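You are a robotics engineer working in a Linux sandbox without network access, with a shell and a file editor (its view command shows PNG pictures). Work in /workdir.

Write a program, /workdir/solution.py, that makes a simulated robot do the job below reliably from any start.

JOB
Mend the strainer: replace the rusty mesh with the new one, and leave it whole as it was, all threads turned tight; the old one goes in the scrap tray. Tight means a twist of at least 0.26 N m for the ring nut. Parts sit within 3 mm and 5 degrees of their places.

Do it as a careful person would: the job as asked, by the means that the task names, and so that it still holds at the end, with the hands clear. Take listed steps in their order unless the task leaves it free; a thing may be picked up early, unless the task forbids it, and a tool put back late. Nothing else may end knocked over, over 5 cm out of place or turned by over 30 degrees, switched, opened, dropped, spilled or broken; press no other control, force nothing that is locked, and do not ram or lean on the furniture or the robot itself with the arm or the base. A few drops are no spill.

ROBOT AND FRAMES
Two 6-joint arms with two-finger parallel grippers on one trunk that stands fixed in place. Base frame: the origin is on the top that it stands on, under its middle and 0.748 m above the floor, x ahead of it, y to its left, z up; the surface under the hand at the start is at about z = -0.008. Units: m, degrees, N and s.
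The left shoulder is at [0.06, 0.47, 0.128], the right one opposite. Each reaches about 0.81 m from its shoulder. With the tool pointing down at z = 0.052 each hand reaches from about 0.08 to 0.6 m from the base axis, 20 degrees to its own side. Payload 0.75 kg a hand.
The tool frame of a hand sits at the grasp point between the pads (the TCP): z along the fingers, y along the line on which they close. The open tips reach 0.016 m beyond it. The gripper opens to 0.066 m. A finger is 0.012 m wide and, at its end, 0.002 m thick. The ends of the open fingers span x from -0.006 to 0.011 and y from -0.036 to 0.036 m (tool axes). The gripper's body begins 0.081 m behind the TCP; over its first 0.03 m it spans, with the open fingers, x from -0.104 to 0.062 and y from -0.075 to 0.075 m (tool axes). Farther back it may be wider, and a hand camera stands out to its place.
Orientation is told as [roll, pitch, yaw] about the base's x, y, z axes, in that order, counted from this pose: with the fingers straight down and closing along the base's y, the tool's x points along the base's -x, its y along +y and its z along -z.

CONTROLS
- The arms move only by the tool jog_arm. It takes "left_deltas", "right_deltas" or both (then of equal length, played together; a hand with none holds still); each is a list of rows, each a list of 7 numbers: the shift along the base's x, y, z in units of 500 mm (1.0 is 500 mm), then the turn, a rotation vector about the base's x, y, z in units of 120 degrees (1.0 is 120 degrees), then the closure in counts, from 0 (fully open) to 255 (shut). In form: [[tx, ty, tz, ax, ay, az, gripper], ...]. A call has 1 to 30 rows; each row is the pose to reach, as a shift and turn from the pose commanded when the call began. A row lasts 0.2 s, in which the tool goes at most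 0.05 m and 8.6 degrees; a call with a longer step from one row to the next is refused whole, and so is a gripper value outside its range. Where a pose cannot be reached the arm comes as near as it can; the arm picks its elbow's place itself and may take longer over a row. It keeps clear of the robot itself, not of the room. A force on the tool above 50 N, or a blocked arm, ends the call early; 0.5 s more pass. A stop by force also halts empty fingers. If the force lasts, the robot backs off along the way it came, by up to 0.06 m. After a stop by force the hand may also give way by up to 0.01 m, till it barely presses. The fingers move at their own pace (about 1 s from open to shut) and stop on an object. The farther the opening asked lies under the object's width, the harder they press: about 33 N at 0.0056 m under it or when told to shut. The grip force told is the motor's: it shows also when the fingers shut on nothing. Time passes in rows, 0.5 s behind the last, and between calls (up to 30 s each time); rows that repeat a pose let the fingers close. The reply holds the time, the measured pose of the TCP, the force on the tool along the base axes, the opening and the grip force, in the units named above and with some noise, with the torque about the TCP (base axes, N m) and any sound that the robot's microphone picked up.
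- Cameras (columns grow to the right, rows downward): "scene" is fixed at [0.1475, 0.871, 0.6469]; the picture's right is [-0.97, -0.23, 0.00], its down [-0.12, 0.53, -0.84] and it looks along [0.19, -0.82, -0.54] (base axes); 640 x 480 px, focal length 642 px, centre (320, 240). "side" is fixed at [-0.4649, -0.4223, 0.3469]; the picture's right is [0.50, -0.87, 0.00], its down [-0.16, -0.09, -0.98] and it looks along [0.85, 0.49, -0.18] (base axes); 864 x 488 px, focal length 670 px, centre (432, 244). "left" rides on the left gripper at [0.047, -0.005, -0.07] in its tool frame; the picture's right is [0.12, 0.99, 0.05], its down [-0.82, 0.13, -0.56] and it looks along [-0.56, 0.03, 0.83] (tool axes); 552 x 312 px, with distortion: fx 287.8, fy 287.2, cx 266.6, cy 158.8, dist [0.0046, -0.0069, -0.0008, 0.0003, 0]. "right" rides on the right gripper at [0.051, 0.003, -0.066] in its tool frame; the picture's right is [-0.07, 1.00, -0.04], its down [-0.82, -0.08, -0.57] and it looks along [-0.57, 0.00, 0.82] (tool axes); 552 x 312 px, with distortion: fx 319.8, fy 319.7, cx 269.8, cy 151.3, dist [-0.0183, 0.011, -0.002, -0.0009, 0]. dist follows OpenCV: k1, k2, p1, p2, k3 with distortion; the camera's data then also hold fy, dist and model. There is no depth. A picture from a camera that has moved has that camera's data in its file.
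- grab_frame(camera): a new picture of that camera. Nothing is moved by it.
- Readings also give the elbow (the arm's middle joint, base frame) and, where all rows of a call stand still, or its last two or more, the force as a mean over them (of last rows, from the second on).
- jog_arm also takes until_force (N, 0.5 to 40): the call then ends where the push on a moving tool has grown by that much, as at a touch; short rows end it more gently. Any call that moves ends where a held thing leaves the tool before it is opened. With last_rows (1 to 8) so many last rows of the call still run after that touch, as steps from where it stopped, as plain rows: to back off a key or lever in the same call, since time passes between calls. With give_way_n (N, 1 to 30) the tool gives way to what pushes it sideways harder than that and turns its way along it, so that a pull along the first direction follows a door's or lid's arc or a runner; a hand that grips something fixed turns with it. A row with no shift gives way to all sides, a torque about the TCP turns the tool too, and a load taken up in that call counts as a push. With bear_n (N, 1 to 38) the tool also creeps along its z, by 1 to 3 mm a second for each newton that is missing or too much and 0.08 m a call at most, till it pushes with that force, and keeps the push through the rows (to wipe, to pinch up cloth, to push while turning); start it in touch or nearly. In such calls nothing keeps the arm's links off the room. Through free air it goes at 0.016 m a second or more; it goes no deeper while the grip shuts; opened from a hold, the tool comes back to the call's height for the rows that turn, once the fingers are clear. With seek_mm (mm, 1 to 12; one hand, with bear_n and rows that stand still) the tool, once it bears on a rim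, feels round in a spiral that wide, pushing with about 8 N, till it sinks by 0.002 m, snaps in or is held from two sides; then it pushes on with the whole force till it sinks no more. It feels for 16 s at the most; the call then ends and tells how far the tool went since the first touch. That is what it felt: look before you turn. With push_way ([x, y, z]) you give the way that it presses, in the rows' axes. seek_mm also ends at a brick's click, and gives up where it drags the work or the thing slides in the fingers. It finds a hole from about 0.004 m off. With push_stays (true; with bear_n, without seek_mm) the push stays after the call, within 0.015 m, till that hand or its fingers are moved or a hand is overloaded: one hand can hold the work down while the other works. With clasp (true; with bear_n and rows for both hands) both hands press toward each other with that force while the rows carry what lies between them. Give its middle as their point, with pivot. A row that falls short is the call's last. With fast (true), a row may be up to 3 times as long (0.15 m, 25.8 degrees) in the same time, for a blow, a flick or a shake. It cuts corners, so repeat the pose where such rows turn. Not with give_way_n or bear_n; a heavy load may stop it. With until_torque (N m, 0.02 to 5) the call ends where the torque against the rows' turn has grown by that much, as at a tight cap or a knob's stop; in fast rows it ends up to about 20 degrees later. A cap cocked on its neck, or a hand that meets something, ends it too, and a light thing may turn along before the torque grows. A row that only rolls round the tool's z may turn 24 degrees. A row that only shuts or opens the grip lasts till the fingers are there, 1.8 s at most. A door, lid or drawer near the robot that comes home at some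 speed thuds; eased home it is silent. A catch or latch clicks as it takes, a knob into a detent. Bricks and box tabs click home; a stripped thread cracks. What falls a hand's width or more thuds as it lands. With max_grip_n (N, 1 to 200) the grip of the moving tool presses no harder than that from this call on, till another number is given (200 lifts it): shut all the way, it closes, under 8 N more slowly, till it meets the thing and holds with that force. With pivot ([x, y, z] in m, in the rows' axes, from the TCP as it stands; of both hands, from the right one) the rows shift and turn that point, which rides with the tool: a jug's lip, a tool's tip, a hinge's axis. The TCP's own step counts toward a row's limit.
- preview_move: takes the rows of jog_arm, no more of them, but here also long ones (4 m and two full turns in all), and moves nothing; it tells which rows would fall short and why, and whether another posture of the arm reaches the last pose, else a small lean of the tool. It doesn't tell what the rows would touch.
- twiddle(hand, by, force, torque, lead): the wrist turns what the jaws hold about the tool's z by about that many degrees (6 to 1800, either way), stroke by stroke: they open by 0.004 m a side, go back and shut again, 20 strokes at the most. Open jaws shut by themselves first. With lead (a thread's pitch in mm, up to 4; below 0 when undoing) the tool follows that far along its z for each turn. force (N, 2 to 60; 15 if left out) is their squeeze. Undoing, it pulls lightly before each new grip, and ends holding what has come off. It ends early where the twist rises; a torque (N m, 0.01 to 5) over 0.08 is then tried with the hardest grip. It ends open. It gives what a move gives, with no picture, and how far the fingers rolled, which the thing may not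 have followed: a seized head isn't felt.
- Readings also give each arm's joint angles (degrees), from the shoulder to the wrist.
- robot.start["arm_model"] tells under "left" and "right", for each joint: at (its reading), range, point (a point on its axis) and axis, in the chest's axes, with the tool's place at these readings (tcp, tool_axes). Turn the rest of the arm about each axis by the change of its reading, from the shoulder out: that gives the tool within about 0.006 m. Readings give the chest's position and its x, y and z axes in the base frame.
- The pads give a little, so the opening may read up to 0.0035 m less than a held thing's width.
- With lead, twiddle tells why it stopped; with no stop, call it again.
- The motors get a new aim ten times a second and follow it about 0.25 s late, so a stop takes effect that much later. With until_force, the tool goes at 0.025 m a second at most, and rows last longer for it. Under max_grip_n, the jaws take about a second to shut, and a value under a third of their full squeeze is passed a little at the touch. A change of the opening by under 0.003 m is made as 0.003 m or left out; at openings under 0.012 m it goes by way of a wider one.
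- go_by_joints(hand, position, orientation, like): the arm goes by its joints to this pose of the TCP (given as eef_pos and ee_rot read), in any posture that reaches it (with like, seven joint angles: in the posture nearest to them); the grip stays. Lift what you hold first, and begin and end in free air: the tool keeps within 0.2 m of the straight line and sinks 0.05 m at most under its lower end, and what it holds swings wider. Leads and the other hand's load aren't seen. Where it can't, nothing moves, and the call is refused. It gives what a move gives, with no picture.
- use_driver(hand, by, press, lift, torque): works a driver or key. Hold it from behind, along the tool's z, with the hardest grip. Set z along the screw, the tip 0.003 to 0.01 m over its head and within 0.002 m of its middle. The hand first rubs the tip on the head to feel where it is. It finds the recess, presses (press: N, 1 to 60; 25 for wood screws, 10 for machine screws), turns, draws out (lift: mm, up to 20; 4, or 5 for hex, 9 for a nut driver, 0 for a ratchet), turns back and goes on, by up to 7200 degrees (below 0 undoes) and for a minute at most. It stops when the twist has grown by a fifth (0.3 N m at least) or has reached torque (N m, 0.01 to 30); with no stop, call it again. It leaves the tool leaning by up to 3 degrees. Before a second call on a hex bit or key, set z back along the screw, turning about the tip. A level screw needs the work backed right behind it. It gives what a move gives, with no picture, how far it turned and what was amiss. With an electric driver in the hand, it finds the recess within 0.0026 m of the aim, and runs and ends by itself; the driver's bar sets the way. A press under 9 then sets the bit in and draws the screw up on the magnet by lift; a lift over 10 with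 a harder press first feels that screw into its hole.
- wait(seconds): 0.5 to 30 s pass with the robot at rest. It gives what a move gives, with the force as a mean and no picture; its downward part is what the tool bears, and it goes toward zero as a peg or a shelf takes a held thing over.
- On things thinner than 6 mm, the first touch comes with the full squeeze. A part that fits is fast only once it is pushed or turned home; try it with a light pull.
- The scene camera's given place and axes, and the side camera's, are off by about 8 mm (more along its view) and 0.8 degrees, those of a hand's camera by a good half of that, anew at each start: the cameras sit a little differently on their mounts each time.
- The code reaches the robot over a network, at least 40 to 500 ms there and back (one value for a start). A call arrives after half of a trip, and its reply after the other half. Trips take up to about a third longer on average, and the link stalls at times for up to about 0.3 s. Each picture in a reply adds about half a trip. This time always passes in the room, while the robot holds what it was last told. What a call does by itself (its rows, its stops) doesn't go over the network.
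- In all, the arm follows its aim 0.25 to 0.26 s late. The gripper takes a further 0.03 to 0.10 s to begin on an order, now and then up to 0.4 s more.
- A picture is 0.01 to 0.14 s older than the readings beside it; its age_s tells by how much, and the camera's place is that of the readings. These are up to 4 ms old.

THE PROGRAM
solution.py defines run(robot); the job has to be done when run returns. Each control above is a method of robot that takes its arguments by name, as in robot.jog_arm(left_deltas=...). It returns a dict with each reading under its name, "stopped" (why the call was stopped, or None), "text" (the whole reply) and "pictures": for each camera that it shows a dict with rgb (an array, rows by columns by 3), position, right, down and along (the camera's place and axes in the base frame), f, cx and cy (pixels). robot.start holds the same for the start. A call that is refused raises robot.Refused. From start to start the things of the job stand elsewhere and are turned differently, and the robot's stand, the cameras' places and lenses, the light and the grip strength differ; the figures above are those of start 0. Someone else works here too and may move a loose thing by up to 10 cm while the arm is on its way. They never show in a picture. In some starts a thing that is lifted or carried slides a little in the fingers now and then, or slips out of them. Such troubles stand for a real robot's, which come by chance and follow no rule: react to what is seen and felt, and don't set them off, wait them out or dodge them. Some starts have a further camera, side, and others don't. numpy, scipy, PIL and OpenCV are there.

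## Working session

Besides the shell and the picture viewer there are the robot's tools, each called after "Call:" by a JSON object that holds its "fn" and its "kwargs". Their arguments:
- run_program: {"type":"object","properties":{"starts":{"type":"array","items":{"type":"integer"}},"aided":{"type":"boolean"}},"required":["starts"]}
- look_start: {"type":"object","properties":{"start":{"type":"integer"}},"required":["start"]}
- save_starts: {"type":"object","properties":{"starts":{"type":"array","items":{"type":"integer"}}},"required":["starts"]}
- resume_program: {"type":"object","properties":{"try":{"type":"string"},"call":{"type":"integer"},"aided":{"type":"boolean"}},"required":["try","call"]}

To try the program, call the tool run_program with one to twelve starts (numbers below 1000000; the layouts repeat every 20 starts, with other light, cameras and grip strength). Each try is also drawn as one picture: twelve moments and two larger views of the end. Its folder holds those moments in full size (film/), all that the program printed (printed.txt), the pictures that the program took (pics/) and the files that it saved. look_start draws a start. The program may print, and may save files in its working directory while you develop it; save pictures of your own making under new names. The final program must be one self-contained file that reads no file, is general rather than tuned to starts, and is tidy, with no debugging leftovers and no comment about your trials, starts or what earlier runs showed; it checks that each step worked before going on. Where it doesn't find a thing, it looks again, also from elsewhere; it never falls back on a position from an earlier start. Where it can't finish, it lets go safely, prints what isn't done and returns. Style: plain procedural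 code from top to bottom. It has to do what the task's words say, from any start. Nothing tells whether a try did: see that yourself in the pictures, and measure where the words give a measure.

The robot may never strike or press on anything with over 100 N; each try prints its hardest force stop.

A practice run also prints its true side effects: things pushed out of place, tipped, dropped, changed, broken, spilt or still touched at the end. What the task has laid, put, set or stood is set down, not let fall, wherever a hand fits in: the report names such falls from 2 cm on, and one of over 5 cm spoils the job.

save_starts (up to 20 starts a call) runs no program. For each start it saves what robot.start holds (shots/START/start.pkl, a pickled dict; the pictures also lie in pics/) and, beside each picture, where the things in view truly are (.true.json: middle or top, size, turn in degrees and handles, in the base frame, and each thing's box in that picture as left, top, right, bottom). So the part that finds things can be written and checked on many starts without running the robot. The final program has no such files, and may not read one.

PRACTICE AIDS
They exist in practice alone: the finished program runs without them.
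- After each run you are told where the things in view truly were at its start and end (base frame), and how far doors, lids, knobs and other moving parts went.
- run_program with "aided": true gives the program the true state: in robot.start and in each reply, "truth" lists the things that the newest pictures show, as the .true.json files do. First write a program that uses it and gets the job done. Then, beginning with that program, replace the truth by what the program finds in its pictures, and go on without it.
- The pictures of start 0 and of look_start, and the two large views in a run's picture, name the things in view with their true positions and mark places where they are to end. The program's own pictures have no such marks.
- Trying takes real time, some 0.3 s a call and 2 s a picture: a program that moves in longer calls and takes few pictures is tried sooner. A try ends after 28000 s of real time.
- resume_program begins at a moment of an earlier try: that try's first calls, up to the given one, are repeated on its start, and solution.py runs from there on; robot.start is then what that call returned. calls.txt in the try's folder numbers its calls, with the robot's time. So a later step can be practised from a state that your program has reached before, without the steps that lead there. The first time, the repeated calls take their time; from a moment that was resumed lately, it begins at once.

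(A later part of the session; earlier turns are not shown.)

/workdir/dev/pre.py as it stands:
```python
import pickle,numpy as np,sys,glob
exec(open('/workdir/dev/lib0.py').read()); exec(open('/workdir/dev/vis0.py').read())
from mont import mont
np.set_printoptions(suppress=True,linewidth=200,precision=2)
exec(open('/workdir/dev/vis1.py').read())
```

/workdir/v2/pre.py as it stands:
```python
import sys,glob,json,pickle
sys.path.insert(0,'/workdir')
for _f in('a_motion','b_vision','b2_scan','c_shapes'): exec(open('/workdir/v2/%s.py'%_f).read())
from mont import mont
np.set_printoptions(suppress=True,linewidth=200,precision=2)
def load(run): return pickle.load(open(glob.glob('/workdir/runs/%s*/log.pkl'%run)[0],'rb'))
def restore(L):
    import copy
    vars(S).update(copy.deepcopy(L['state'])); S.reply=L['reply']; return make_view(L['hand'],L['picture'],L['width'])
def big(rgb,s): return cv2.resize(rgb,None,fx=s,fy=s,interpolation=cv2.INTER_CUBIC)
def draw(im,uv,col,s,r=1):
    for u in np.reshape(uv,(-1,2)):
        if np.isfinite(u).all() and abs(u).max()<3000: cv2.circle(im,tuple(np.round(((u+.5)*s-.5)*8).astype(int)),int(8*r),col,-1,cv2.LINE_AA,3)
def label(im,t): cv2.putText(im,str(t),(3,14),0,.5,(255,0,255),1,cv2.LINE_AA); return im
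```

Call:
{"fn": "run_program", "kwargs": {"starts": [2,9,10,11,32,13,14,15], "aided": true}}

```text
start 2: the program ran to its end; ended at 594 s after 461 calls; force stops 0; side effects: wf bowl is still touched; picture: runs/029_start2/film.png
truly, at the start (base frame, m): new mesh middle [0.145, 0.042, 0.03], turned 1.0 degrees; swirl plug middle [0.199, -0.047, 0.106], turned -109.0 degrees; strainer bowl middle [0.199, -0.047, 0.1], turned -109.0 degrees; ring nut middle [0.199, -0.047, 0.059], turned -109.0 degrees; drain knob middle [0.199, -0.047, 0.143], turned -109.0 degrees; rusty mesh middle [0.199, -0.047, 0.076], turned -109.0 degrees; scrap top [0.24, -0.184, 0.006], turned 173.0 degrees; scrap tray middle [0.24, -0.184, 0.013], turned 173.0 degrees; strainer head middle [0.199, -0.047, 0.032], turned -109.0 degrees; strainer board middle [0.263, -0.032, -0.002], turned -100.0 degrees; teal t-shirt middle [0.516, -0.253, 0.026], its own corners (two of the hem, then the upper outer ends) [[0.595, -0.262, -0.004], [0.522, -0.258, -0.004], [0.484, -0.148, -0.005], [0.556, -0.338, -0.005]], the middle of its top edge [0.437, -0.216, -0.001], 20% lying open; strainer leaflet middle [0.582, 0.11, 0.127], turned -103.0 degrees; folded teal t-shirt middle [0.43, -0.526, 0.029], turned 81.0 degrees; folded teal t-shirt middle [0.43, -0.52, 0.008], turned 79.0 degrees
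truly, at the end (base frame, m): new mesh middle [0.199, -0.045, 0.076], turned -130.0 degrees; swirl plug middle [0.2, -0.044, 0.106], turned -167.0 degrees; strainer bowl middle [0.2, -0.041, 0.154], turned -93.0 degrees; ring nut middle [0.2, -0.04, 0.112], turned -46.0 degrees; drain knob middle [0.201, -0.041, 0.197], turned -89.0 degrees; rusty mesh middle [0.233, -0.187, 0.034], turned 146.0 degrees; scrap top [0.24, -0.184, 0.006], turned 173.0 degrees; strainer head middle [0.199, -0.044, 0.032], turned -107.0 degrees; strainer board middle [0.264, -0.031, -0.002], turned -100.0 degrees; scrap tray middle [0.24, -0.184, 0.013], turned 173.0 degrees; teal t-shirt middle [0.516, -0.253, 0.026], its own corners (two of the hem, then the upper outer ends) [[0.595, -0.262, -0.004], [0.522, -0.258, -0.004], [0.484, -0.148, -0.005], [0.556, -0.338, -0.005]], the middle of its top edge [0.437, -0.216, -0.001], 20% lying open; sock airer foot middle [0.184, -0.018, -0.245], turned -55.0 degrees; strainer leaflet middle [0.582, 0.11, 0.127], turned -103.0 degrees; sock airer board middle [0.175, -0.016, -0.259], turned -100.0 degrees; sock peg middle [0.056, -0.173, -0.233], turned -100.0 degrees; sock peg middle [0.047, -0.222, -0.233], turned -100.0 degrees
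Trouble: the right hand does not see the old mesh.
Trouble: the bowl caught on the way down.
Trouble: the bowl caught on the way down.
Trouble: the bowl caught on the way down.
END   ~~~~^^^^^^^
  File "solution.py", line 1501, in run
    attempt(*step)
    ~~~~~~~^^^^^^^
  File "solution.py", line 1546, in attempt
    return _attempt(step, *arguments)
  File "solution.py", line 1478, in attempt
    return step(*arguments)
  File "solution.py", line 1458, in fit_part
    s steps 8 t 593.7 L 87 M 371

start 9: the program ran to its end; ended at 770 s after 562 calls; force stops 0; side effects: wf bowl is still touched; picture: runs/029_start9/film.png
truly, at the start (base frame, m): new mesh middle [0.042, -0.104, 0.01], turned 78.0 degrees; swirl plug middle [0.21, 0.035, 0.11], turned -97.0 degrees; strainer bowl middle [0.21, 0.035, 0.103], turned -97.0 degrees; ring nut middle [0.21, 0.035, 0.062], turned -97.0 degrees; drain knob middle [0.21, 0.035, 0.147], turned -97.0 degrees; rusty mesh middle [0.21, 0.035, 0.079], turned -97.0 degrees; scrap top [0.235, -0.152, 0.01], turned 161.0 degrees; strainer head middle [0.21, 0.035, 0.036], turned -97.0 degrees; scrap tray middle [0.235, -0.152, 0.017], turned 161.0 degrees; strainer board middle [0.265, 0.021, 0.002], turned -103.0 degrees; teal t-shirt middle [0.505, -0.213, 0.03], its own corners (two of the hem, then the upper outer ends) [[0.583, -0.227, -0.001], [0.511, -0.218, -0.001], [0.479, -0.106, -0.001], [0.541, -0.301, -0.001]], the middle of its top edge [0.428, -0.172, 0.003], 20% lying open; strainer leaflet middle [0.582, 0.117, 0.13], turned -99.0 degrees; folded teal t-shirt middle [0.405, -0.482, 0.033], turned 78.0 degrees; folded teal t-shirt middle [0.405, -0.476, 0.012], turned 76.0 degrees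; linen tray middle [0.406, -0.479, 0.004], turned 77.0 degrees
truly, at the end (base frame, m): new mesh middle [0.211, 0.039, 0.079], turned -163.0 degrees; swirl plug middle [0.211, 0.038, 0.11], turned -87.0 degrees; strainer bowl middle [0.206, 0.037, 0.157], turned -87.0 degrees; ring nut middle [0.208, 0.037, 0.116], turned -54.0 degrees; drain knob middle [0.206, 0.037, 0.201], turned -72.0 degrees; rusty mesh middle [0.221, -0.154, 0.037], turned 151.0 degrees; scrap top [0.236, -0.152, 0.01], turned 161.0 degrees; strainer head middle [0.211, 0.038, 0.036], turned -88.0 degrees; strainer board middle [0.265, 0.021, 0.002], turned -103.0 degrees; scrap tray middle [0.236, -0.152, 0.017], turned 161.0 degrees; folded teal t-shirt middle [0.405, -0.482, 0.033], turned 78.0 degrees; folded teal t-shirt middle [0.405, -0.476, 0.012], turned 76.0 degrees; linen tray middle [0.406, -0.479, 0.004], turned 77.0 degrees; strainer leaflet middle [0.582, 0.117, 0.13], turned -99.0 degrees; teal t-shirt middle [0.505, -0.213, 0.03], its own corners (two of the hem, then the upper outer ends) [[0.583, -0.227, -0.001], [0.511, -0.218, -0.001], [0.479, -0.106, -0.001], [0.541, -0.301, -0.001]], the middle of its top edge [0.428, -0.172, 0.003], 20% lying open; sock airer board middle [0.177, 0.041, -0.256], turned -103.0 degrees
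Trouble: the bowl caught on the way down.
Trouble: the bowl caught on the way down.
Trouble: the bowl caught on the way down.
END   ~~~~^^^^^^^
  File "solution.py", line 1501, in run
    attempt(*step)
    ~~~~~~~^^^^^^^
  File "solution.py", line 1546, in attempt
    return _attempt(step, *arguments)
  File "solution.py", line 1478, in attempt
    return step(*arguments)
  File "solution.py", line 1458, in fit_part
    s steps 8 t 770.3 L 112 M 448

start 10: the program ran to its end; ended at 833 s after 567 calls; force stops 0; side effects: none; picture: runs/029_start10/film.png
truly, at the start (base frame, m): new mesh middle [0.241, -0.088, 0.026], turned 146.0 degrees; swirl plug middle [0.22, 0.069, 0.102], turned -92.0 degrees; strainer bowl middle [0.22, 0.069, 0.096], turned -92.0 degrees; ring nut middle [0.22, 0.069, 0.054], turned -92.0 degrees; drain knob middle [0.22, 0.069, 0.139], turned -92.0 degrees; rusty mesh middle [0.22, 0.069, 0.072], turned -92.0 degrees; scrap top [0.351, -0.09, 0.002], turned -129.0 degrees; scrap tray middle [0.351, -0.09, 0.009], turned -129.0 degrees; strainer head middle [0.22, 0.069, 0.028], turned -92.0 degrees; strainer board middle [0.274, 0.079, -0.006], turned -82.0 degrees; strainer leaflet middle [0.512, 0.371, 0.123], turned -78.0 degrees; teal t-shirt middle [0.583, -0.054, 0.022], its own corners (two of the hem, then the upper outer ends) [[0.661, -0.038, -0.009], [0.59, -0.056, -0.009], [0.52, 0.037, -0.009], [0.648, -0.122, -0.009]], the middle of its top edge [0.496, -0.043, -0.005], 20% lying open
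truly, at the end (base frame, m): new mesh middle [0.216, 0.072, 0.072], turned -166.0 degrees; swirl plug middle [0.216, 0.072, 0.102], turned -97.0 degrees; strainer bowl middle [0.216, 0.073, 0.096], turned -84.0 degrees; ring nut middle [0.216, 0.073, 0.054], turned -25.0 degrees; drain knob middle [0.216, 0.073, 0.139], turned -81.0 degrees; rusty mesh middle [0.356, -0.085, 0.03], turned 143.0 degrees; scrap top [0.351, -0.09, 0.002], turned -129.0 degrees; strainer leaflet middle [0.512, 0.371, 0.123], turned -78.0 degrees; strainer head middle [0.216, 0.073, 0.028], turned -97.0 degrees; strainer board middle [0.275, 0.078, -0.006], turned -82.0 degrees; scrap tray middle [0.351, -0.09, 0.009], turned -129.0 degrees; folded teal t-shirt middle [0.586, -0.34, 0.025], turned 99.0 degrees
 steps 9 t 833.3 L 96 M 471

start 11: the program ran to its end; ended at 782 s after 701 calls; force stops 0; side effects: none; picture: runs/029_start11/film.png
truly, at the start (base frame, m): new mesh middle [0.111, -0.169, 0.03], turned 177.0 degrees; swirl plug middle [0.207, -0.016, 0.106], turned -88.0 degrees; strainer bowl middle [0.207, -0.016, 0.1], turned -88.0 degrees; ring nut middle [0.207, -0.016, 0.058], turned -88.0 degrees; drain knob middle [0.207, -0.016, 0.143], turned -88.0 degrees; rusty mesh middle [0.207, -0.016, 0.076], turned -88.0 degrees; scrap top [0.28, -0.202, 0.006], turned 89.0 degrees; strainer head middle [0.207, -0.016, 0.032], turned -88.0 degrees; scrap tray middle [0.28, -0.202, 0.013], turned 89.0 degrees; strainer board middle [0.258, -0.019, -0.002], turned -101.0 degrees; teal t-shirt middle [0.506, -0.245, 0.026], its own corners (two of the hem, then the upper outer ends) [[0.585, -0.256, -0.005], [0.512, -0.25, -0.005], [0.477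, -0.139, -0.005], [0.545, -0.331, -0.005]], the middle of its top edge [0.428, -0.207, -0.001], 20% lying open; strainer leaflet middle [0.591, 0.085, 0.127], turned -102.0 degrees; folded teal t-shirt middle [0.416, -0.517, 0.029], turned 80.0 degrees; folded teal t-shirt middle [0.415, -0.511, 0.008], turned 78.0 degrees; linen tray middle [0.416, -0.514, 0.0], turned 79.0 degrees
truly, at the end (base frame, m): new mesh middle [0.207, -0.019, 0.076], turned 94.0 degrees; swirl plug middle [0.208, -0.019, 0.106], turned -92.0 degrees; strainer bowl middle [0.207, -0.019, 0.1], turned -167.0 degrees; ring nut middle [0.207, -0.019, 0.058], turned 164.0 degrees; drain knob middle [0.207, -0.019, 0.143], turned -172.0 degrees; rusty mesh middle [0.29, -0.202, 0.034], turned 156.0 degrees; scrap top [0.28, -0.201, 0.006], turned 89.0 degrees; scrap tray middle [0.28, -0.201, 0.013], turned 89.0 degrees; folded teal t-shirt middle [0.416, -0.517, 0.029], turned 80.0 degrees; folded teal t-shirt middle [0.415, -0.511, 0.008], turned 78.0 degrees; linen tray middle [0.416, -0.514, 0.0], turned 79.0 degrees; teal t-shirt middle [0.506, -0.245, 0.026], its own corners (two of the hem, then the upper outer ends) [[0.585, -0.256, -0.005], [0.512, -0.25, -0.005], [0.477, -0.139, -0.005], [0.545, -0.331, -0.005]], the middle of its top edge [0.428, -0.207, -0.001], 20% lying open; strainer head middle [0.207, -0.019, 0.032], turned -92.0 degrees; strainer board middle [0.258, -0.018, -0.002], turned -101.0 degrees
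 steps 9 t 782.0 L 106 M 595

start 32: the program ran to its end; ended at 1104 s after 820 calls; force stops 0; side effects: none; picture: runs/029_start32/film.png
truly, at the start (base frame, m): new mesh middle [0.002, -0.092, 0.009], turned -99.0 degrees; swirl plug middle [0.158, 0.03, 0.109], turned -101.0 degrees; strainer bowl middle [0.158, 0.03, 0.103], turned -101.0 degrees; ring nut middle [0.158, 0.03, 0.062], turned -101.0 degrees; drain knob middle [0.158, 0.03, 0.146], turned -101.0 degrees; rusty mesh middle [0.158, 0.03, 0.079], turned -101.0 degrees; scrap top [0.233, -0.163, 0.009], turned 79.0 degrees; scrap tray middle [0.233, -0.163, 0.016], turned 79.0 degrees; strainer leaflet middle [0.553, 0.122, 0.13], turned -101.0 degrees; teal t-shirt middle [0.471, -0.208, 0.029], its own corners (two of the hem, then the upper outer ends) [[0.549, -0.218, -0.001], [0.477, -0.213, -0.002], [0.441, -0.102, -0.002], [0.51, -0.294, -0.002]], the middle of its top edge [0.392, -0.169, 0.002], 20% lying open; strainer board middle [0.222, 0.017, 0.001], turned -101.0 degrees; strainer head middle [0.158, 0.03, 0.035], turned -101.0 degrees; folded teal t-shirt middle [0.381, -0.48, 0.032], turned 80.0 degrees; folded teal t-shirt middle [0.381, -0.474, 0.011], turned 78.0 degrees; linen tray middle [0.382, -0.477, 0.003], turned 79.0 degrees
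truly, at the end (base frame, m): new mesh middle [0.15, 0.01, 0.079], turned 156.0 degrees; swirl plug middle [0.15, 0.01, 0.109], turned -136.0 degrees; strainer bowl middle [0.149, 0.011, 0.103], turned 166.0 degrees; ring nut middle [0.15, 0.011, 0.061], turned -162.0 degrees; drain knob middle [0.149, 0.011, 0.146], turned 135.0 degrees; rusty mesh middle [0.233, -0.157, 0.037], turned 155.0 degrees; scrap top [0.233, -0.166, 0.009], turned 79.0 degrees; scrap tray middle [0.233, -0.166, 0.016], turned 79.0 degrees; folded teal t-shirt middle [0.381, -0.48, 0.032], turned 80.0 degrees; folded teal t-shirt middle [0.381, -0.474, 0.011], turned 78.0 degrees; linen tray middle [0.382, -0.477, 0.003], turned 79.0 degrees; teal t-shirt middle [0.471, -0.208, 0.029], its own corners (two of the hem, then the upper outer ends) [[0.549, -0.218, -0.001], [0.477, -0.213, -0.002], [0.441, -0.102, -0.002], [0.51, -0.294, -0.002]], the middle of its top edge [0.392, -0.169, 0.002], 20% lying open; strainer head middle [0.15, 0.011, 0.035], turned -135.0 degrees; strainer board middle [0.222, 0.015, 0.001], turned -101.0 degrees; strainer leaflet middle [0.553, 0.122, 0.13], turned -101.0 degrees
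 steps 9 t 1103.6 L 129 M 691

start 13: the program ran to its end; ended at 425 s after 241 calls; force stops 0; side effects: wf swirl is still touched; picture: runs/029_start13/film.png
truly, at the start (base frame, m): new mesh middle [0.098, 0.081, 0.031], turned 114.0 degrees; swirl plug middle [0.163, 0.027, 0.107], turned -101.0 degrees; strainer bowl middle [0.163, 0.027, 0.101], turned -101.0 degrees; ring nut middle [0.163, 0.027, 0.06], turned -101.0 degrees; drain knob middle [0.163, 0.027, 0.144], turned -101.0 degrees; rusty mesh middle [0.163, 0.027, 0.077], turned -101.0 degrees; scrap top [0.198, -0.122, 0.007], turned -160.0 degrees; teal t-shirt middle [0.478, -0.202, 0.027], its own corners (two of the hem, then the upper outer ends) [[0.556, -0.213, -0.003], [0.484, -0.206, -0.004], [0.449, -0.095, -0.004], [0.516, -0.288, -0.004]], the middle of its top edge [0.4, -0.162, 0.0], 20% lying open; scrap tray middle [0.198, -0.122, 0.014], turned -160.0 degrees; strainer leaflet middle [0.55, 0.176, 0.128], turned -102.0 degrees; strainer board middle [0.232, 0.026, -0.001], turned -101.0 degrees; strainer head middle [0.163, 0.027, 0.033], turned -101.0 degrees; folded teal t-shirt middle [0.385, -0.472, 0.03], turned 79.0 degrees; folded teal t-shirt middle [0.385, -0.467, 0.009], turned 78.0 degrees; linen tray middle [0.386, -0.469, 0.001], turned 79.0 degrees
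truly, at the end (base frame, m): new mesh middle [0.098, 0.081, 0.031], turned 114.0 degrees; swirl plug middle [0.233, 0.176, 0.2], turned -87.0 degrees; strainer bowl middle [0.182, 0.175, 0.051], turned -123.0 degrees; ring nut middle [0.182, 0.174, 0.013], turned -85.0 degrees; drain knob middle [0.182, 0.175, 0.094], turned -117.0 degrees; rusty mesh middle [0.233, 0.176, 0.17], turned -87.0 degrees; scrap top [0.198, -0.122, 0.007], turned -160.0 degrees; scrap tray middle [0.198, -0.122, 0.014], turned -160.0 degrees; strainer head middle [0.164, 0.027, 0.033], turned -99.0 degrees; strainer board middle [0.232, 0.026, -0.001], turned -101.0 degrees; teal t-shirt middle [0.478, -0.202, 0.027], its own corners (two of the hem, then the upper outer ends) [[0.556, -0.213, -0.003], [0.484, -0.206, -0.004], [0.449, -0.095, -0.004], [0.516, -0.288, -0.004]], the middle of its top edge [0.4, -0.162, 0.0], 20% lying open; strainer leaflet middle [0.55, 0.176, 0.128], turned -102.0 degrees; folded teal t-shirt middle [0.385, -0.472, 0.03], turned 79.0 degrees; folded teal t-shirt middle [0.385, -0.467, 0.009], turned 78.0 degrees; linen tray middle [0.386, -0.469, 0.001], turned 79.0 degrees
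Trouble: the right hand does not see the old mesh.
Trouble: the right hand does not see the old mesh.
Trouble: the right hand does not see the old mesh.
END ine 1501, in run
    attempt(*step)
    ~~~~~~~^^^^^^^
  File "solution.py", line 1546, in attempt
    return _attempt(step, *arguments)
  File "solution.py", line 1478, in attempt
    return step(*arguments)
  File "solution.py", line 1444, in pull_apart
    hand_over("left", "old mesh")
    ~~ steps 4 t 424.9 L 47 M 192

start 14: the program ran to its end; ended at 781 s after 619 calls; force stops 0; side effects: none; picture: runs/029_start14/film.png
truly, at the start (base frame, m): new mesh middle [0.189, -0.121, 0.029], turned -48.0 degrees; swirl plug middle [0.288, -0.043, 0.105], turned -100.0 degrees; strainer bowl middle [0.288, -0.043, 0.099], turned -100.0 degrees; ring nut middle [0.288, -0.043, 0.058], turned -100.0 degrees; drain knob middle [0.288, -0.043, 0.143], turned -100.0 degrees; rusty mesh middle [0.288, -0.043, 0.075], turned -100.0 degrees; scrap top [0.384, -0.211, 0.005], turned 159.0 degrees; scrap tray middle [0.384, -0.211, 0.012], turned 159.0 degrees; strainer head middle [0.288, -0.043, 0.031], turned -100.0 degrees; strainer board middle [0.343, -0.019, -0.003], turned -93.0 degrees; teal t-shirt middle [0.619, -0.209, 0.025], its own corners (two of the hem, then the upper outer ends) [[0.698, -0.209, -0.005], [0.626, -0.213, -0.005], [0.576, -0.108, -0.006], [0.669, -0.289, -0.006]], the middle of its top edge [0.537, -0.182, -0.002], 20% lying open; strainer leaflet middle [0.657, 0.209, 0.126], turned -94.0 degrees; folded teal t-shirt middle [0.566, -0.491, 0.028], turned 87.0 degrees; folded teal t-shirt middle [0.565, -0.485, 0.007], turned 86.0 degrees; linen tray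 middle [0.566, -0.488, -0.001], turned 87.0 degrees
truly, at the end (base frame, m): new mesh middle [0.289, -0.042, 0.075], turned -37.0 degrees; swirl plug middle [0.289, -0.043, 0.106], turned -101.0 degrees; strainer bowl middle [0.29, -0.043, 0.099], turned -3.0 degrees; ring nut middle [0.29, -0.042, 0.058], turned 52.0 degrees; drain knob middle [0.29, -0.043, 0.143], turned -3.0 degrees; rusty mesh middle [0.387, -0.21, 0.033], turned 59.0 degrees; scrap top [0.384, -0.211, 0.005], turned 159.0 degrees; scrap tray middle [0.384, -0.211, 0.012], turned 159.0 degrees; strainer head middle [0.29, -0.042, 0.031], turned -101.0 degrees; strainer board middle [0.343, -0.019, -0.003], turned -93.0 degrees; folded teal t-shirt middle [0.566, -0.491, 0.028], turned 87.0 degrees
Trouble: the bowl caught on the way down. steps 9 t 781.0 L 101 M 517

start 15: the program ran to its end; ended at 836 s after 622 calls; force stops 0; side effects: none; picture: runs/029_start15/film.png
truly, at the start (base frame, m): new mesh middle [0.097, -0.242, 0.033], turned -20.0 degrees; swirl plug middle [0.169, -0.026, 0.11], turned -98.0 degrees; strainer bowl middle [0.169, -0.026, 0.103], turned -98.0 degrees; ring nut middle [0.169, -0.026, 0.062], turned -98.0 degrees; drain knob middle [0.169, -0.026, 0.147], turned -98.0 degrees; rusty mesh middle [0.169, -0.026, 0.079], turned -98.0 degrees; scrap top [0.278, -0.201, 0.01], turned 101.0 degrees; folded teal t-shirt middle [0.414, -0.525, 0.033], turned 82.0 degrees; scrap tray middle [0.278, -0.201, 0.017], turned 101.0 degrees; teal t-shirt middle [0.492, -0.25, 0.03], its own corners (two of the hem, then the upper outer ends) [[0.571, -0.257, -0.001], [0.498, -0.254, -0.001], [0.457, -0.145, -0.001], [0.534, -0.334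, -0.001]], the middle of its top edge [0.412, -0.214, 0.003], 20% lying open; folded teal t-shirt middle [0.413, -0.519, 0.012], turned 81.0 degrees; linen tray middle [0.414, -0.522, 0.004], turned 82.0 degrees; strainer leaflet middle [0.554, 0.178, 0.13], turned -100.0 degrees; strainer board middle [0.233, -0.035, 0.002], turned -98.0 degrees; strainer head middle [0.169, -0.026, 0.036], turned -98.0 degrees
truly, at the end (base frame, m): new mesh middle [0.178, -0.026, 0.079], turned -109.0 degrees; swirl plug middle [0.178, -0.026, 0.11], turned -98.0 degrees; strainer bowl middle [0.178, -0.026, 0.103], turned -22.0 degrees; ring nut middle [0.178, -0.026, 0.062], turned -121.0 degrees; drain knob middle [0.178, -0.026, 0.147], turned -13.0 degrees; rusty mesh middle [0.274, -0.203, 0.037], turned 141.0 degrees; scrap top [0.278, -0.2, 0.01], turned 101.0 degrees; scrap tray middle [0.278, -0.2, 0.017], turned 101.0 degrees; folded teal t-shirt middle [0.414, -0.525, 0.033], turned 82.0 degrees; teal t-shirt middle [0.492, -0.25, 0.03], its own corners (two of the hem, then the upper outer ends) [[0.571, -0.257, -0.001], [0.498, -0.254, -0.001], [0.457, -0.145, -0.001], [0.534, -0.334, -0.001]], the middle of its top edge [0.412, -0.214, 0.003], 20% lying open; folded teal t-shirt middle [0.413, -0.519, 0.012], turned 81.0 degrees; strainer head middle [0.178, -0.026, 0.036], turned -99.0 degrees; linen tray middle [0.414, -0.522, 0.004], turned 82.0 degrees; strainer board middle [0.234, -0.035, 0.002], turned -98.0 degrees; strainer leaflet middle [0.554, 0.178, 0.13], turned -100.0 degrees
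 steps 9 t 836.2 L 102 M 520
```

```bash
cd /workdir && ls && wc -l v3/*.py && cat mk3.py ed.py v3/pre.py
```

```text
__pycache__
dev
ed.py
hd.py
mk.sh
mk2.sh
mk3.py
mont.py
pics
res.py
rg.py
runs
see.py
shots
solution.py
st.py
start0
tab.py
tr.py
v2
v3
v3_knoboff
xp
xp_det.py
xp_det2.py
  299 v3/a_motion.py
  334 v3/b_vision.py
   36 v3/c_shapes.py
  120 v3/d_room.py
   56 v3/dbg.py
  246 v3/e_find.py
  260 v3/f_handle.py
  207 v3/g_job.py
   25 v3/pre.py
 1583 total
"""mk3.py [stop=N] [res=RUN:STEP] [final] [extra=FILE]"""
import sys,glob,pickle,base64,zlib,os,py_compile
a=dict((x.split('=')+[''])[:2] for x in sys.argv[1:])
s=''.join(open(f).read() for f in sorted(glob.glob('/workdir/v3/[a-z]_*.py')))
if 'final' in a: s=''.join(l for l in s.splitlines(True) if '# DBG' not in l)
else:
    res=None
    if 'res' in a:
        run,i=a['res'].split(':'); i=int(i); d=glob.glob('/workdir/runs/%s'%run)[0]; l=pickle.load(open(d+'/steps.pkl','rb'))[i]
        res=(i,base64.b64encode(zlib.compress(pickle.dumps(dict(l['state'],reply=l['reply'])))).decode())
        c=[x.split() for x in open(d+'/calls.txt')]; c=min((x for x in c if x[0].isdigit()),key=lambda x:abs(float(x[1])-l['reply']['t']))
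        print(os.path.basename(d),'call',c,l['name'],l['reply']['t'])
    s+='\nRESUME = %r\nSTOP = %s\n'%(res,a.get('stop',999))+open('/workdir/v3/dbg.py').read()
    if 'extra' in a: s+=open(a['extra']).read()
open('/workdir/solution.py','w').write(s); py_compile.compile('/workdir/solution.py')

def sub(f,a,b,n=1):
    f='/workdir/v3/'+[x for x in __import__('os').listdir('/workdir/v3') if x.startswith(f)][0]
    s=open(f).read(); assert s.count(a)==1 or (n==0 and a in s),(f,a,s.count(a)); open(f,'w').write(s.replace(a,b))
def fn(name,new):
    "replace a top-level function"
    import glob,re
    for f in glob.glob('/workdir/v3/[a-z]_*.py'):
        s=open(f).read(); m=re.search(r'^def %s\(.*\n(?:(?:[ ].*)?\n)*'%name,s,re.M)
        if m:
            old=m.group(0); tail=old[len(old.rstrip('\n')):]
            open(f,'w').write(s[:m.start()]+(new.strip('\n')+tail if new.strip() else '')+s[m.end():]); return
    raise KeyError(name)
import sys,glob,json,pickle,copy,os
sys.path.insert(0,'/workdir')
for _f in sorted(glob.glob('/workdir/v3/[a-z]_*.py')): exec(compile(open(_f).read(),_f,'exec'))
from mont import mont
np.set_printoptions(suppress=True,linewidth=200,precision=1)
def load(run,what='log'): return pickle.load(open(glob.glob('/workdir/runs/%s/%s.pkl'%(run.replace(':','_start'),what))[0],'rb'))
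def picture(l):
    p=dict(l['picture'])
    if p['rgb'].ndim<3: p['rgb']=cv2.imdecode(p['rgb'],1)
    return p
def restore(l):
    vars(S).update(copy.deepcopy(l['state'])); S.reply=l['reply']; return make_view(l['hand'],picture(l),l['width'])
def big(rgb,s): return cv2.resize(rgb,None,fx=s,fy=s,interpolation=cv2.INTER_CUBIC)
def draw(im,uv,col,s,r=1):
    for u in np.reshape(uv,(-1,2)):
        if np.isfinite(u).all() and abs(u).max()<3000: cv2.circle(im,tuple(np.round(((u+.5)*s-.5)*8).astype(int)),int(8*r),col,-1,cv2.LINE_AA,3)
def label(im,t,y=14): cv2.putText(im,str(t),(3,y),0,.45,(255,0,255),1,cv2.LINE_AA); return im
def shown(l,s=1,fits=True):
    v=restore(l); im=big(v.picture['rgb'],s); best={}
    for f in l.get('fits',[]) if fits else []:
        k=tuple(f['stack'])
        if k not in best or f['score']>best[k]['score']: best[k]=f
    for j,(f,c) in enumerate(zip(best.values(),((0,255,0),(0,255,255),(255,255,0),(255,0,0)))):
        v.eye,v.axes=f['eye'],f['cam']; draw(im,outline(v,f['stack'],f['origin'],f['axes'])[1],c,s,.8); label(im,'%s %.2f'%('+'.join(f['stack']),f['score']),30+14*j)
    return im
```

```bash
cd /workdir && cat v3/a_*.py
```

```text
import types

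import cv2
import numpy as np
from scipy.optimize import least_squares
from scipy.spatial.transform import Rotation

# Lengths are in millimetres and angles in degrees throughout.
HANDS = ("left", "right")
OTHER, SIDE = {"left": "right", "right": "left"}, {"left": 1, "right": -1}
JOINTS = [0, 1, 3, 4, 5, 6]
DOWN = np.diag([-1.0, 1.0, -1.0])
UP = np.array([0.0, 0.0, 1.0])
WRIST_REACH = 597.0
WIDE = 66.0

# A joint's aim leads its reading by its sag, and by its friction in the way that it runs.
SAG = np.array([0, -1.2, -0.46, 0, 0, 0])
FRICTION = np.array([0.12, 1.05, 0.32, 0.05, 0.13, 0.12])

S = types.SimpleNamespace()


class Trouble(Exception):
    """A step went wrong."""


# ---------------------------------------------------------------- geometry

def turn(vector):
    return Rotation.from_rotvec(vector, degrees=True).as_matrix()


def turn_of(matrix):
    return Rotation.from_matrix(matrix).as_rotvec(degrees=True)


def about_z(angle):
    return turn([0, 0, angle])


def norm(vector):
    return float(np.linalg.norm(vector))


def wrap(angle, period=360):
    return (angle + period / 2) % period - period / 2


def bearing(vector):
    return float(np.degrees(np.arctan2(vector[1], vector[0])))


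def turn_onto(a, b):
    """The shortest turn that takes one direction to another."""
    axis = np.cross(a, b)
    return turn(axis * np.degrees(np.arctan2(norm(axis), a @ b)) / max(norm(axis), 1e-9))


def posture(yaw, tilt=0.0):
    """Tool axes: fingers down, tilted forward toward the yaw, with the camera behind them."""
    return about_z(yaw) @ turn([0, -tilt, 0]) @ DOWN


def yaw_of(R):
    return bearing(R[:, 1]) - 90


# ---------------------------------------------------------------- arm model

def arm_model(start, hand):
    data = start["arm_model"][hand]
    chest = np.array(start["chest position"])
    axes = np.array(data["axis"])[JOINTS]
    return types.SimpleNamespace(
        at=np.array(data["at"])[JOINTS],
        points=(np.array(data["point"])[JOINTS] + chest) * 1000,
        axes=axes / np.linalg.norm(axes, axis=1)[:, None],
        tcp=(np.array(data["tcp"]) + chest) * 1000,
        tool=Rotation.from_matrix(np.array(data["tool_axes"]).T).as_matrix())


def forward(hand, angles):
    """Tool place, tool axes and Jacobian (per radian) at these joint angles."""
    arm = S.arm[hand]
    R, t, axes, points = np.eye(3), np.zeros(3), [], []
    for axis, point, step in zip(arm.axes, arm.points, turn(arm.axes * (angles - arm.at)[:, None])):
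        axes.append(R @ axis)
        points.append(R @ point + t)
        t, R = t + R @ (point - step @ point), R @ step
    p = R @ arm.tcp + t
    return p, R @ arm.tool, np.hstack([np.cross(axes, p - np.array(points)), axes]).T


def inverse(hand, p, R, angles):
    angles = np.array(angles, float)
    weight = np.array([1, 1, 1, 1000, 1000, 1000.0])
    for _ in range(40):
        p0, R0, J = forward(hand, angles)
        error = np.r_[p - p0, np.radians(turn_of(R @ R0.T))] * weight
        if np.abs(error).max() < 0.005:
            break
        J = J * weight[:, None]
        step = np.degrees(np.linalg.solve(J.T @ J + np.eye(6), J.T @ error))
        angles += step * min(1, 15 / max(np.abs(step).max(), 1e-9))
    return angles


def shoulder(hand):
    return S.arm[hand].points[1]


def outward(hand, p):
    return bearing(p - shoulder(hand))


def stretch(hand, p, R=DOWN):
    """Distance from the shoulder to the wrist with the tool at this pose."""
    arm = S.arm[hand]
    length = (arm.tcp - arm.points[4]) @ arm.tool[:, 2]
    return norm(p - length * R[:, 2] - shoulder(hand))


# ---------------------------------------------------------------- readings

def read_pose(hand):
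    angles = S.reply[hand + "_ee_rot"]
    return np.array(S.reply[hand + "_eef_pos"]) * 1000, Rotation.from_euler("xyz", angles, degrees=True).as_matrix() @ DOWN


def read_joints(hand):
    return inverse(hand, *read_pose(hand), np.array(S.reply[hand + "_joint angles"])[JOINTS])


def place(hand):
    return read_pose(hand)[0]


def opening(hand):
    return S.reply[hand + "_width"] * 1000


def support(hand):
    """Upward force on the tool."""
    return S.reply[hand + "_contact_force"][2]


def twist(hand):
    """Torque about the tool's axis, anticlockwise seen from above."""
    return -read_pose(hand)[1][:, 2] @ S.reply[hand + "_ft_torque"]


def wrist(hand):
    """How far the wrist is rolled from its middle, anticlockwise seen from above."""
    angles = read_joints(hand)
    return angles[5] * np.sign(forward(hand, angles)[2][5, 5])


def lean(hand, p):
    """Turn from the tool axes as read to the true ones; it swings with the arm."""
    swing = about_z(outward(hand, p))
    return swing @ S.lean[hand] @ swing.T


def tool_axes(hand):
    p, R = read_pose(hand)
    return lean(hand, p) @ R


# ---------------------------------------------------------------- moving

def fell_short():
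    return "out of reach" in S.reply["text"]


def lead(hand):
    angles = read_joints(hand)
    return inverse(hand, *S.aim[hand], angles) - angles


def play(hand, poses):
    """Aim the hand at these poses, one row each, and note how much of each joint's friction is taken up."""
    angles, extra = read_joints(hand), lead(hand)
    for first in range(0, len(poses), 30):
        p0, R0 = S.aim[hand]
        part = poses[first:first + 30]
        rows = [[*((p - p0) / 500).tolist(), *(turn_of(R @ R0.T) / 120).tolist(), S.closure[hand]] for p, R in part]
        S.reply = S.robot.jog_arm(**{hand + "_deltas": rows})
        S.aim[hand] = part[-1]
        if S.reply["stopped"]:
            S.aim[hand] = forward(hand, read_joints(hand) + 0.3 * SAG)[:2]
            raise Trouble("the %s arm was stopped: %s" % (hand, S.reply["stopped"]))
        if fell_short():
            S.aim[hand] = forward(hand, read_joints(hand) + SAG + S.strain[hand])[:2]
            return
    run = read_joints(hand) - angles
    strained = np.clip(S.strain[hand] + lead(hand) - extra, -FRICTION, FRICTION)
    S.strain[hand] = np.where(np.abs(run) > np.maximum(0.07, FRICTION / 4), np.sign(run) * FRICTION, strained)


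def glide(hand, p, R, step=30.0):
    """Go straight to a pose (R: true axes), giving each joint the lead that it needs."""
    p = np.array(p, float)
    R = lean(hand, p).T @ R
    if stretch(hand, p, R) > WRIST_REACH:
        raise Trouble("a pose is out of reach")
    p0, R0 = read_pose(hand)
    swing = turn_of(R @ R0.T)
    count = int(max(1, np.ceil(norm(p - p0) / step), np.ceil(norm(swing) / 6)))
    mark = angles = read_joints(hand)
    strain, aims = S.strain[hand], []
    for part in np.arange(1, count + 1) / count:
        before, angles = angles, inverse(hand, p0 + part * (p - p0), turn(part * swing) @ R0, angles)
        runs = np.abs(angles - mark) > 0.12
        strain, mark = np.where(runs, np.sign(angles - mark) * FRICTION, strain), np.where(runs, angles, mark)
        aims += [angles + SAG + strain] if aims else [before + SAG + strain, angles + SAG + strain]
    poses = [S.aim[hand]]
    for aim in aims:
        (pa, Ra), (pb, Rb, _) = poses[-1], forward(hand, aim)
        swing = turn_of(Rb @ Ra.T)
        count = int(max(1, np.ceil(norm(pb - pa) / 48), np.ceil(norm(swing) / 8.3)))
        poses += [(pa + part * (pb - pa), turn(part * swing) @ Ra) for part in np.arange(1, count + 1) / count]
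    play(hand, poses[1:] + poses[-1:])
    S.strain[hand] = strain
    S.aim[hand] = forward(hand, read_joints(hand) + 0.88 * lead(hand) + 0.12 * (SAG + strain))[:2]


def tip(hand):
    """The point that has to be placed, in the tool's axes."""
    return S.held[hand].origin if S.held[hand] else np.zeros(3)


def miss(hand, p, R):
    return place(hand) - p + (tool_axes(hand) - R) @ tip(hand)


def creep(hand, p, R):
    """One short step toward a pose; rather than reverse the sticky shoulder, the tool pitches a little."""
    angles = read_joints(hand)
    run = inverse(hand, p, lean(hand, p).T @ R, angles) - angles
    _, axes, J = forward(hand, angles)
    pitch = np.linalg.pinv(J) @ np.r_[np.cross(axes @ tip(hand), J[3:, 1]), J[3:, 1]]
    if abs(run[1]) < 0.6 * abs(pitch[1]) and np.sign(run[1]) * S.strain[hand][1] < FRICTION[1] / 2:
        run -= pitch * run[1] / pitch[1]
    uptake = np.where(np.abs(run) > 0.05, np.sign(run) * FRICTION - S.strain[hand], 0)
    play(hand, [forward(hand, angles + lead(hand) + run + uptake)[:2]] * 2)


def settle(hand, p, R, across=0.7, height=1.5):
    """Move until the reading is at the pose."""
    for _ in range(7):
        off, askew = miss(hand, p, R), norm(turn_of(tool_axes(hand) @ R.T))
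        if norm(off[:2]) < across and abs(off[2]) < height and askew < 1:
            return
        if norm(off) > 8 or askew > 2.5 or abs(support(hand)) > 6:
            glide(hand, p, R, 10)
        else:
            creep(hand, p, R)


def nudge(hand, rise=0.0, rows=2):
    """Raise or lower the aim, whatever the tool meets."""
    p, R = S.aim[hand]
    play(hand, [(p + rise * UP, R)] * rows)


def feel(hand, p, R, force, step=2.0):
    """Creep straight down to a place; tells whether this force held the tool up before it."""
    for _ in range(int((place(hand)[2] - p[2]) / step + force + 8)):
        height = place(hand)[2]
        if support(hand) > 5:
            nudge(hand, -max(1.5, (force - support(hand)) / 4))
        else:
            creep(hand, np.r_[p[:2], height - step], R)
        if place(hand)[2] < p[2]:
            return False
        if support(hand) > force + 8 * max(0, height - place(hand)[2] - 0.6):
            break
    return True


def ease(hand):
    """Stop pushing or pulling."""
    for _ in range(5):
        if abs(support(hand) - 1) > 3.5:
            nudge(hand, (support(hand) - 1) / 2.5)


def grip(hand, width):
    S.closure[hand] = int(round(255 * (1 - width / WIDE)))
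    nudge(hand)
    return opening(hand)


def roll(hand, angle, step=20.0, rise=0.0):
    """Turn the wrist alone; positive is anticlockwise seen from above."""
    p, R = S.aim[hand]
    count = int(max(1, np.ceil(abs(angle) / step)))
    play(hand, [(p + part * rise * UP, turn(-R[:, 2] * angle * part) @ R) for part in np.arange(1, count + 1) / count])
```

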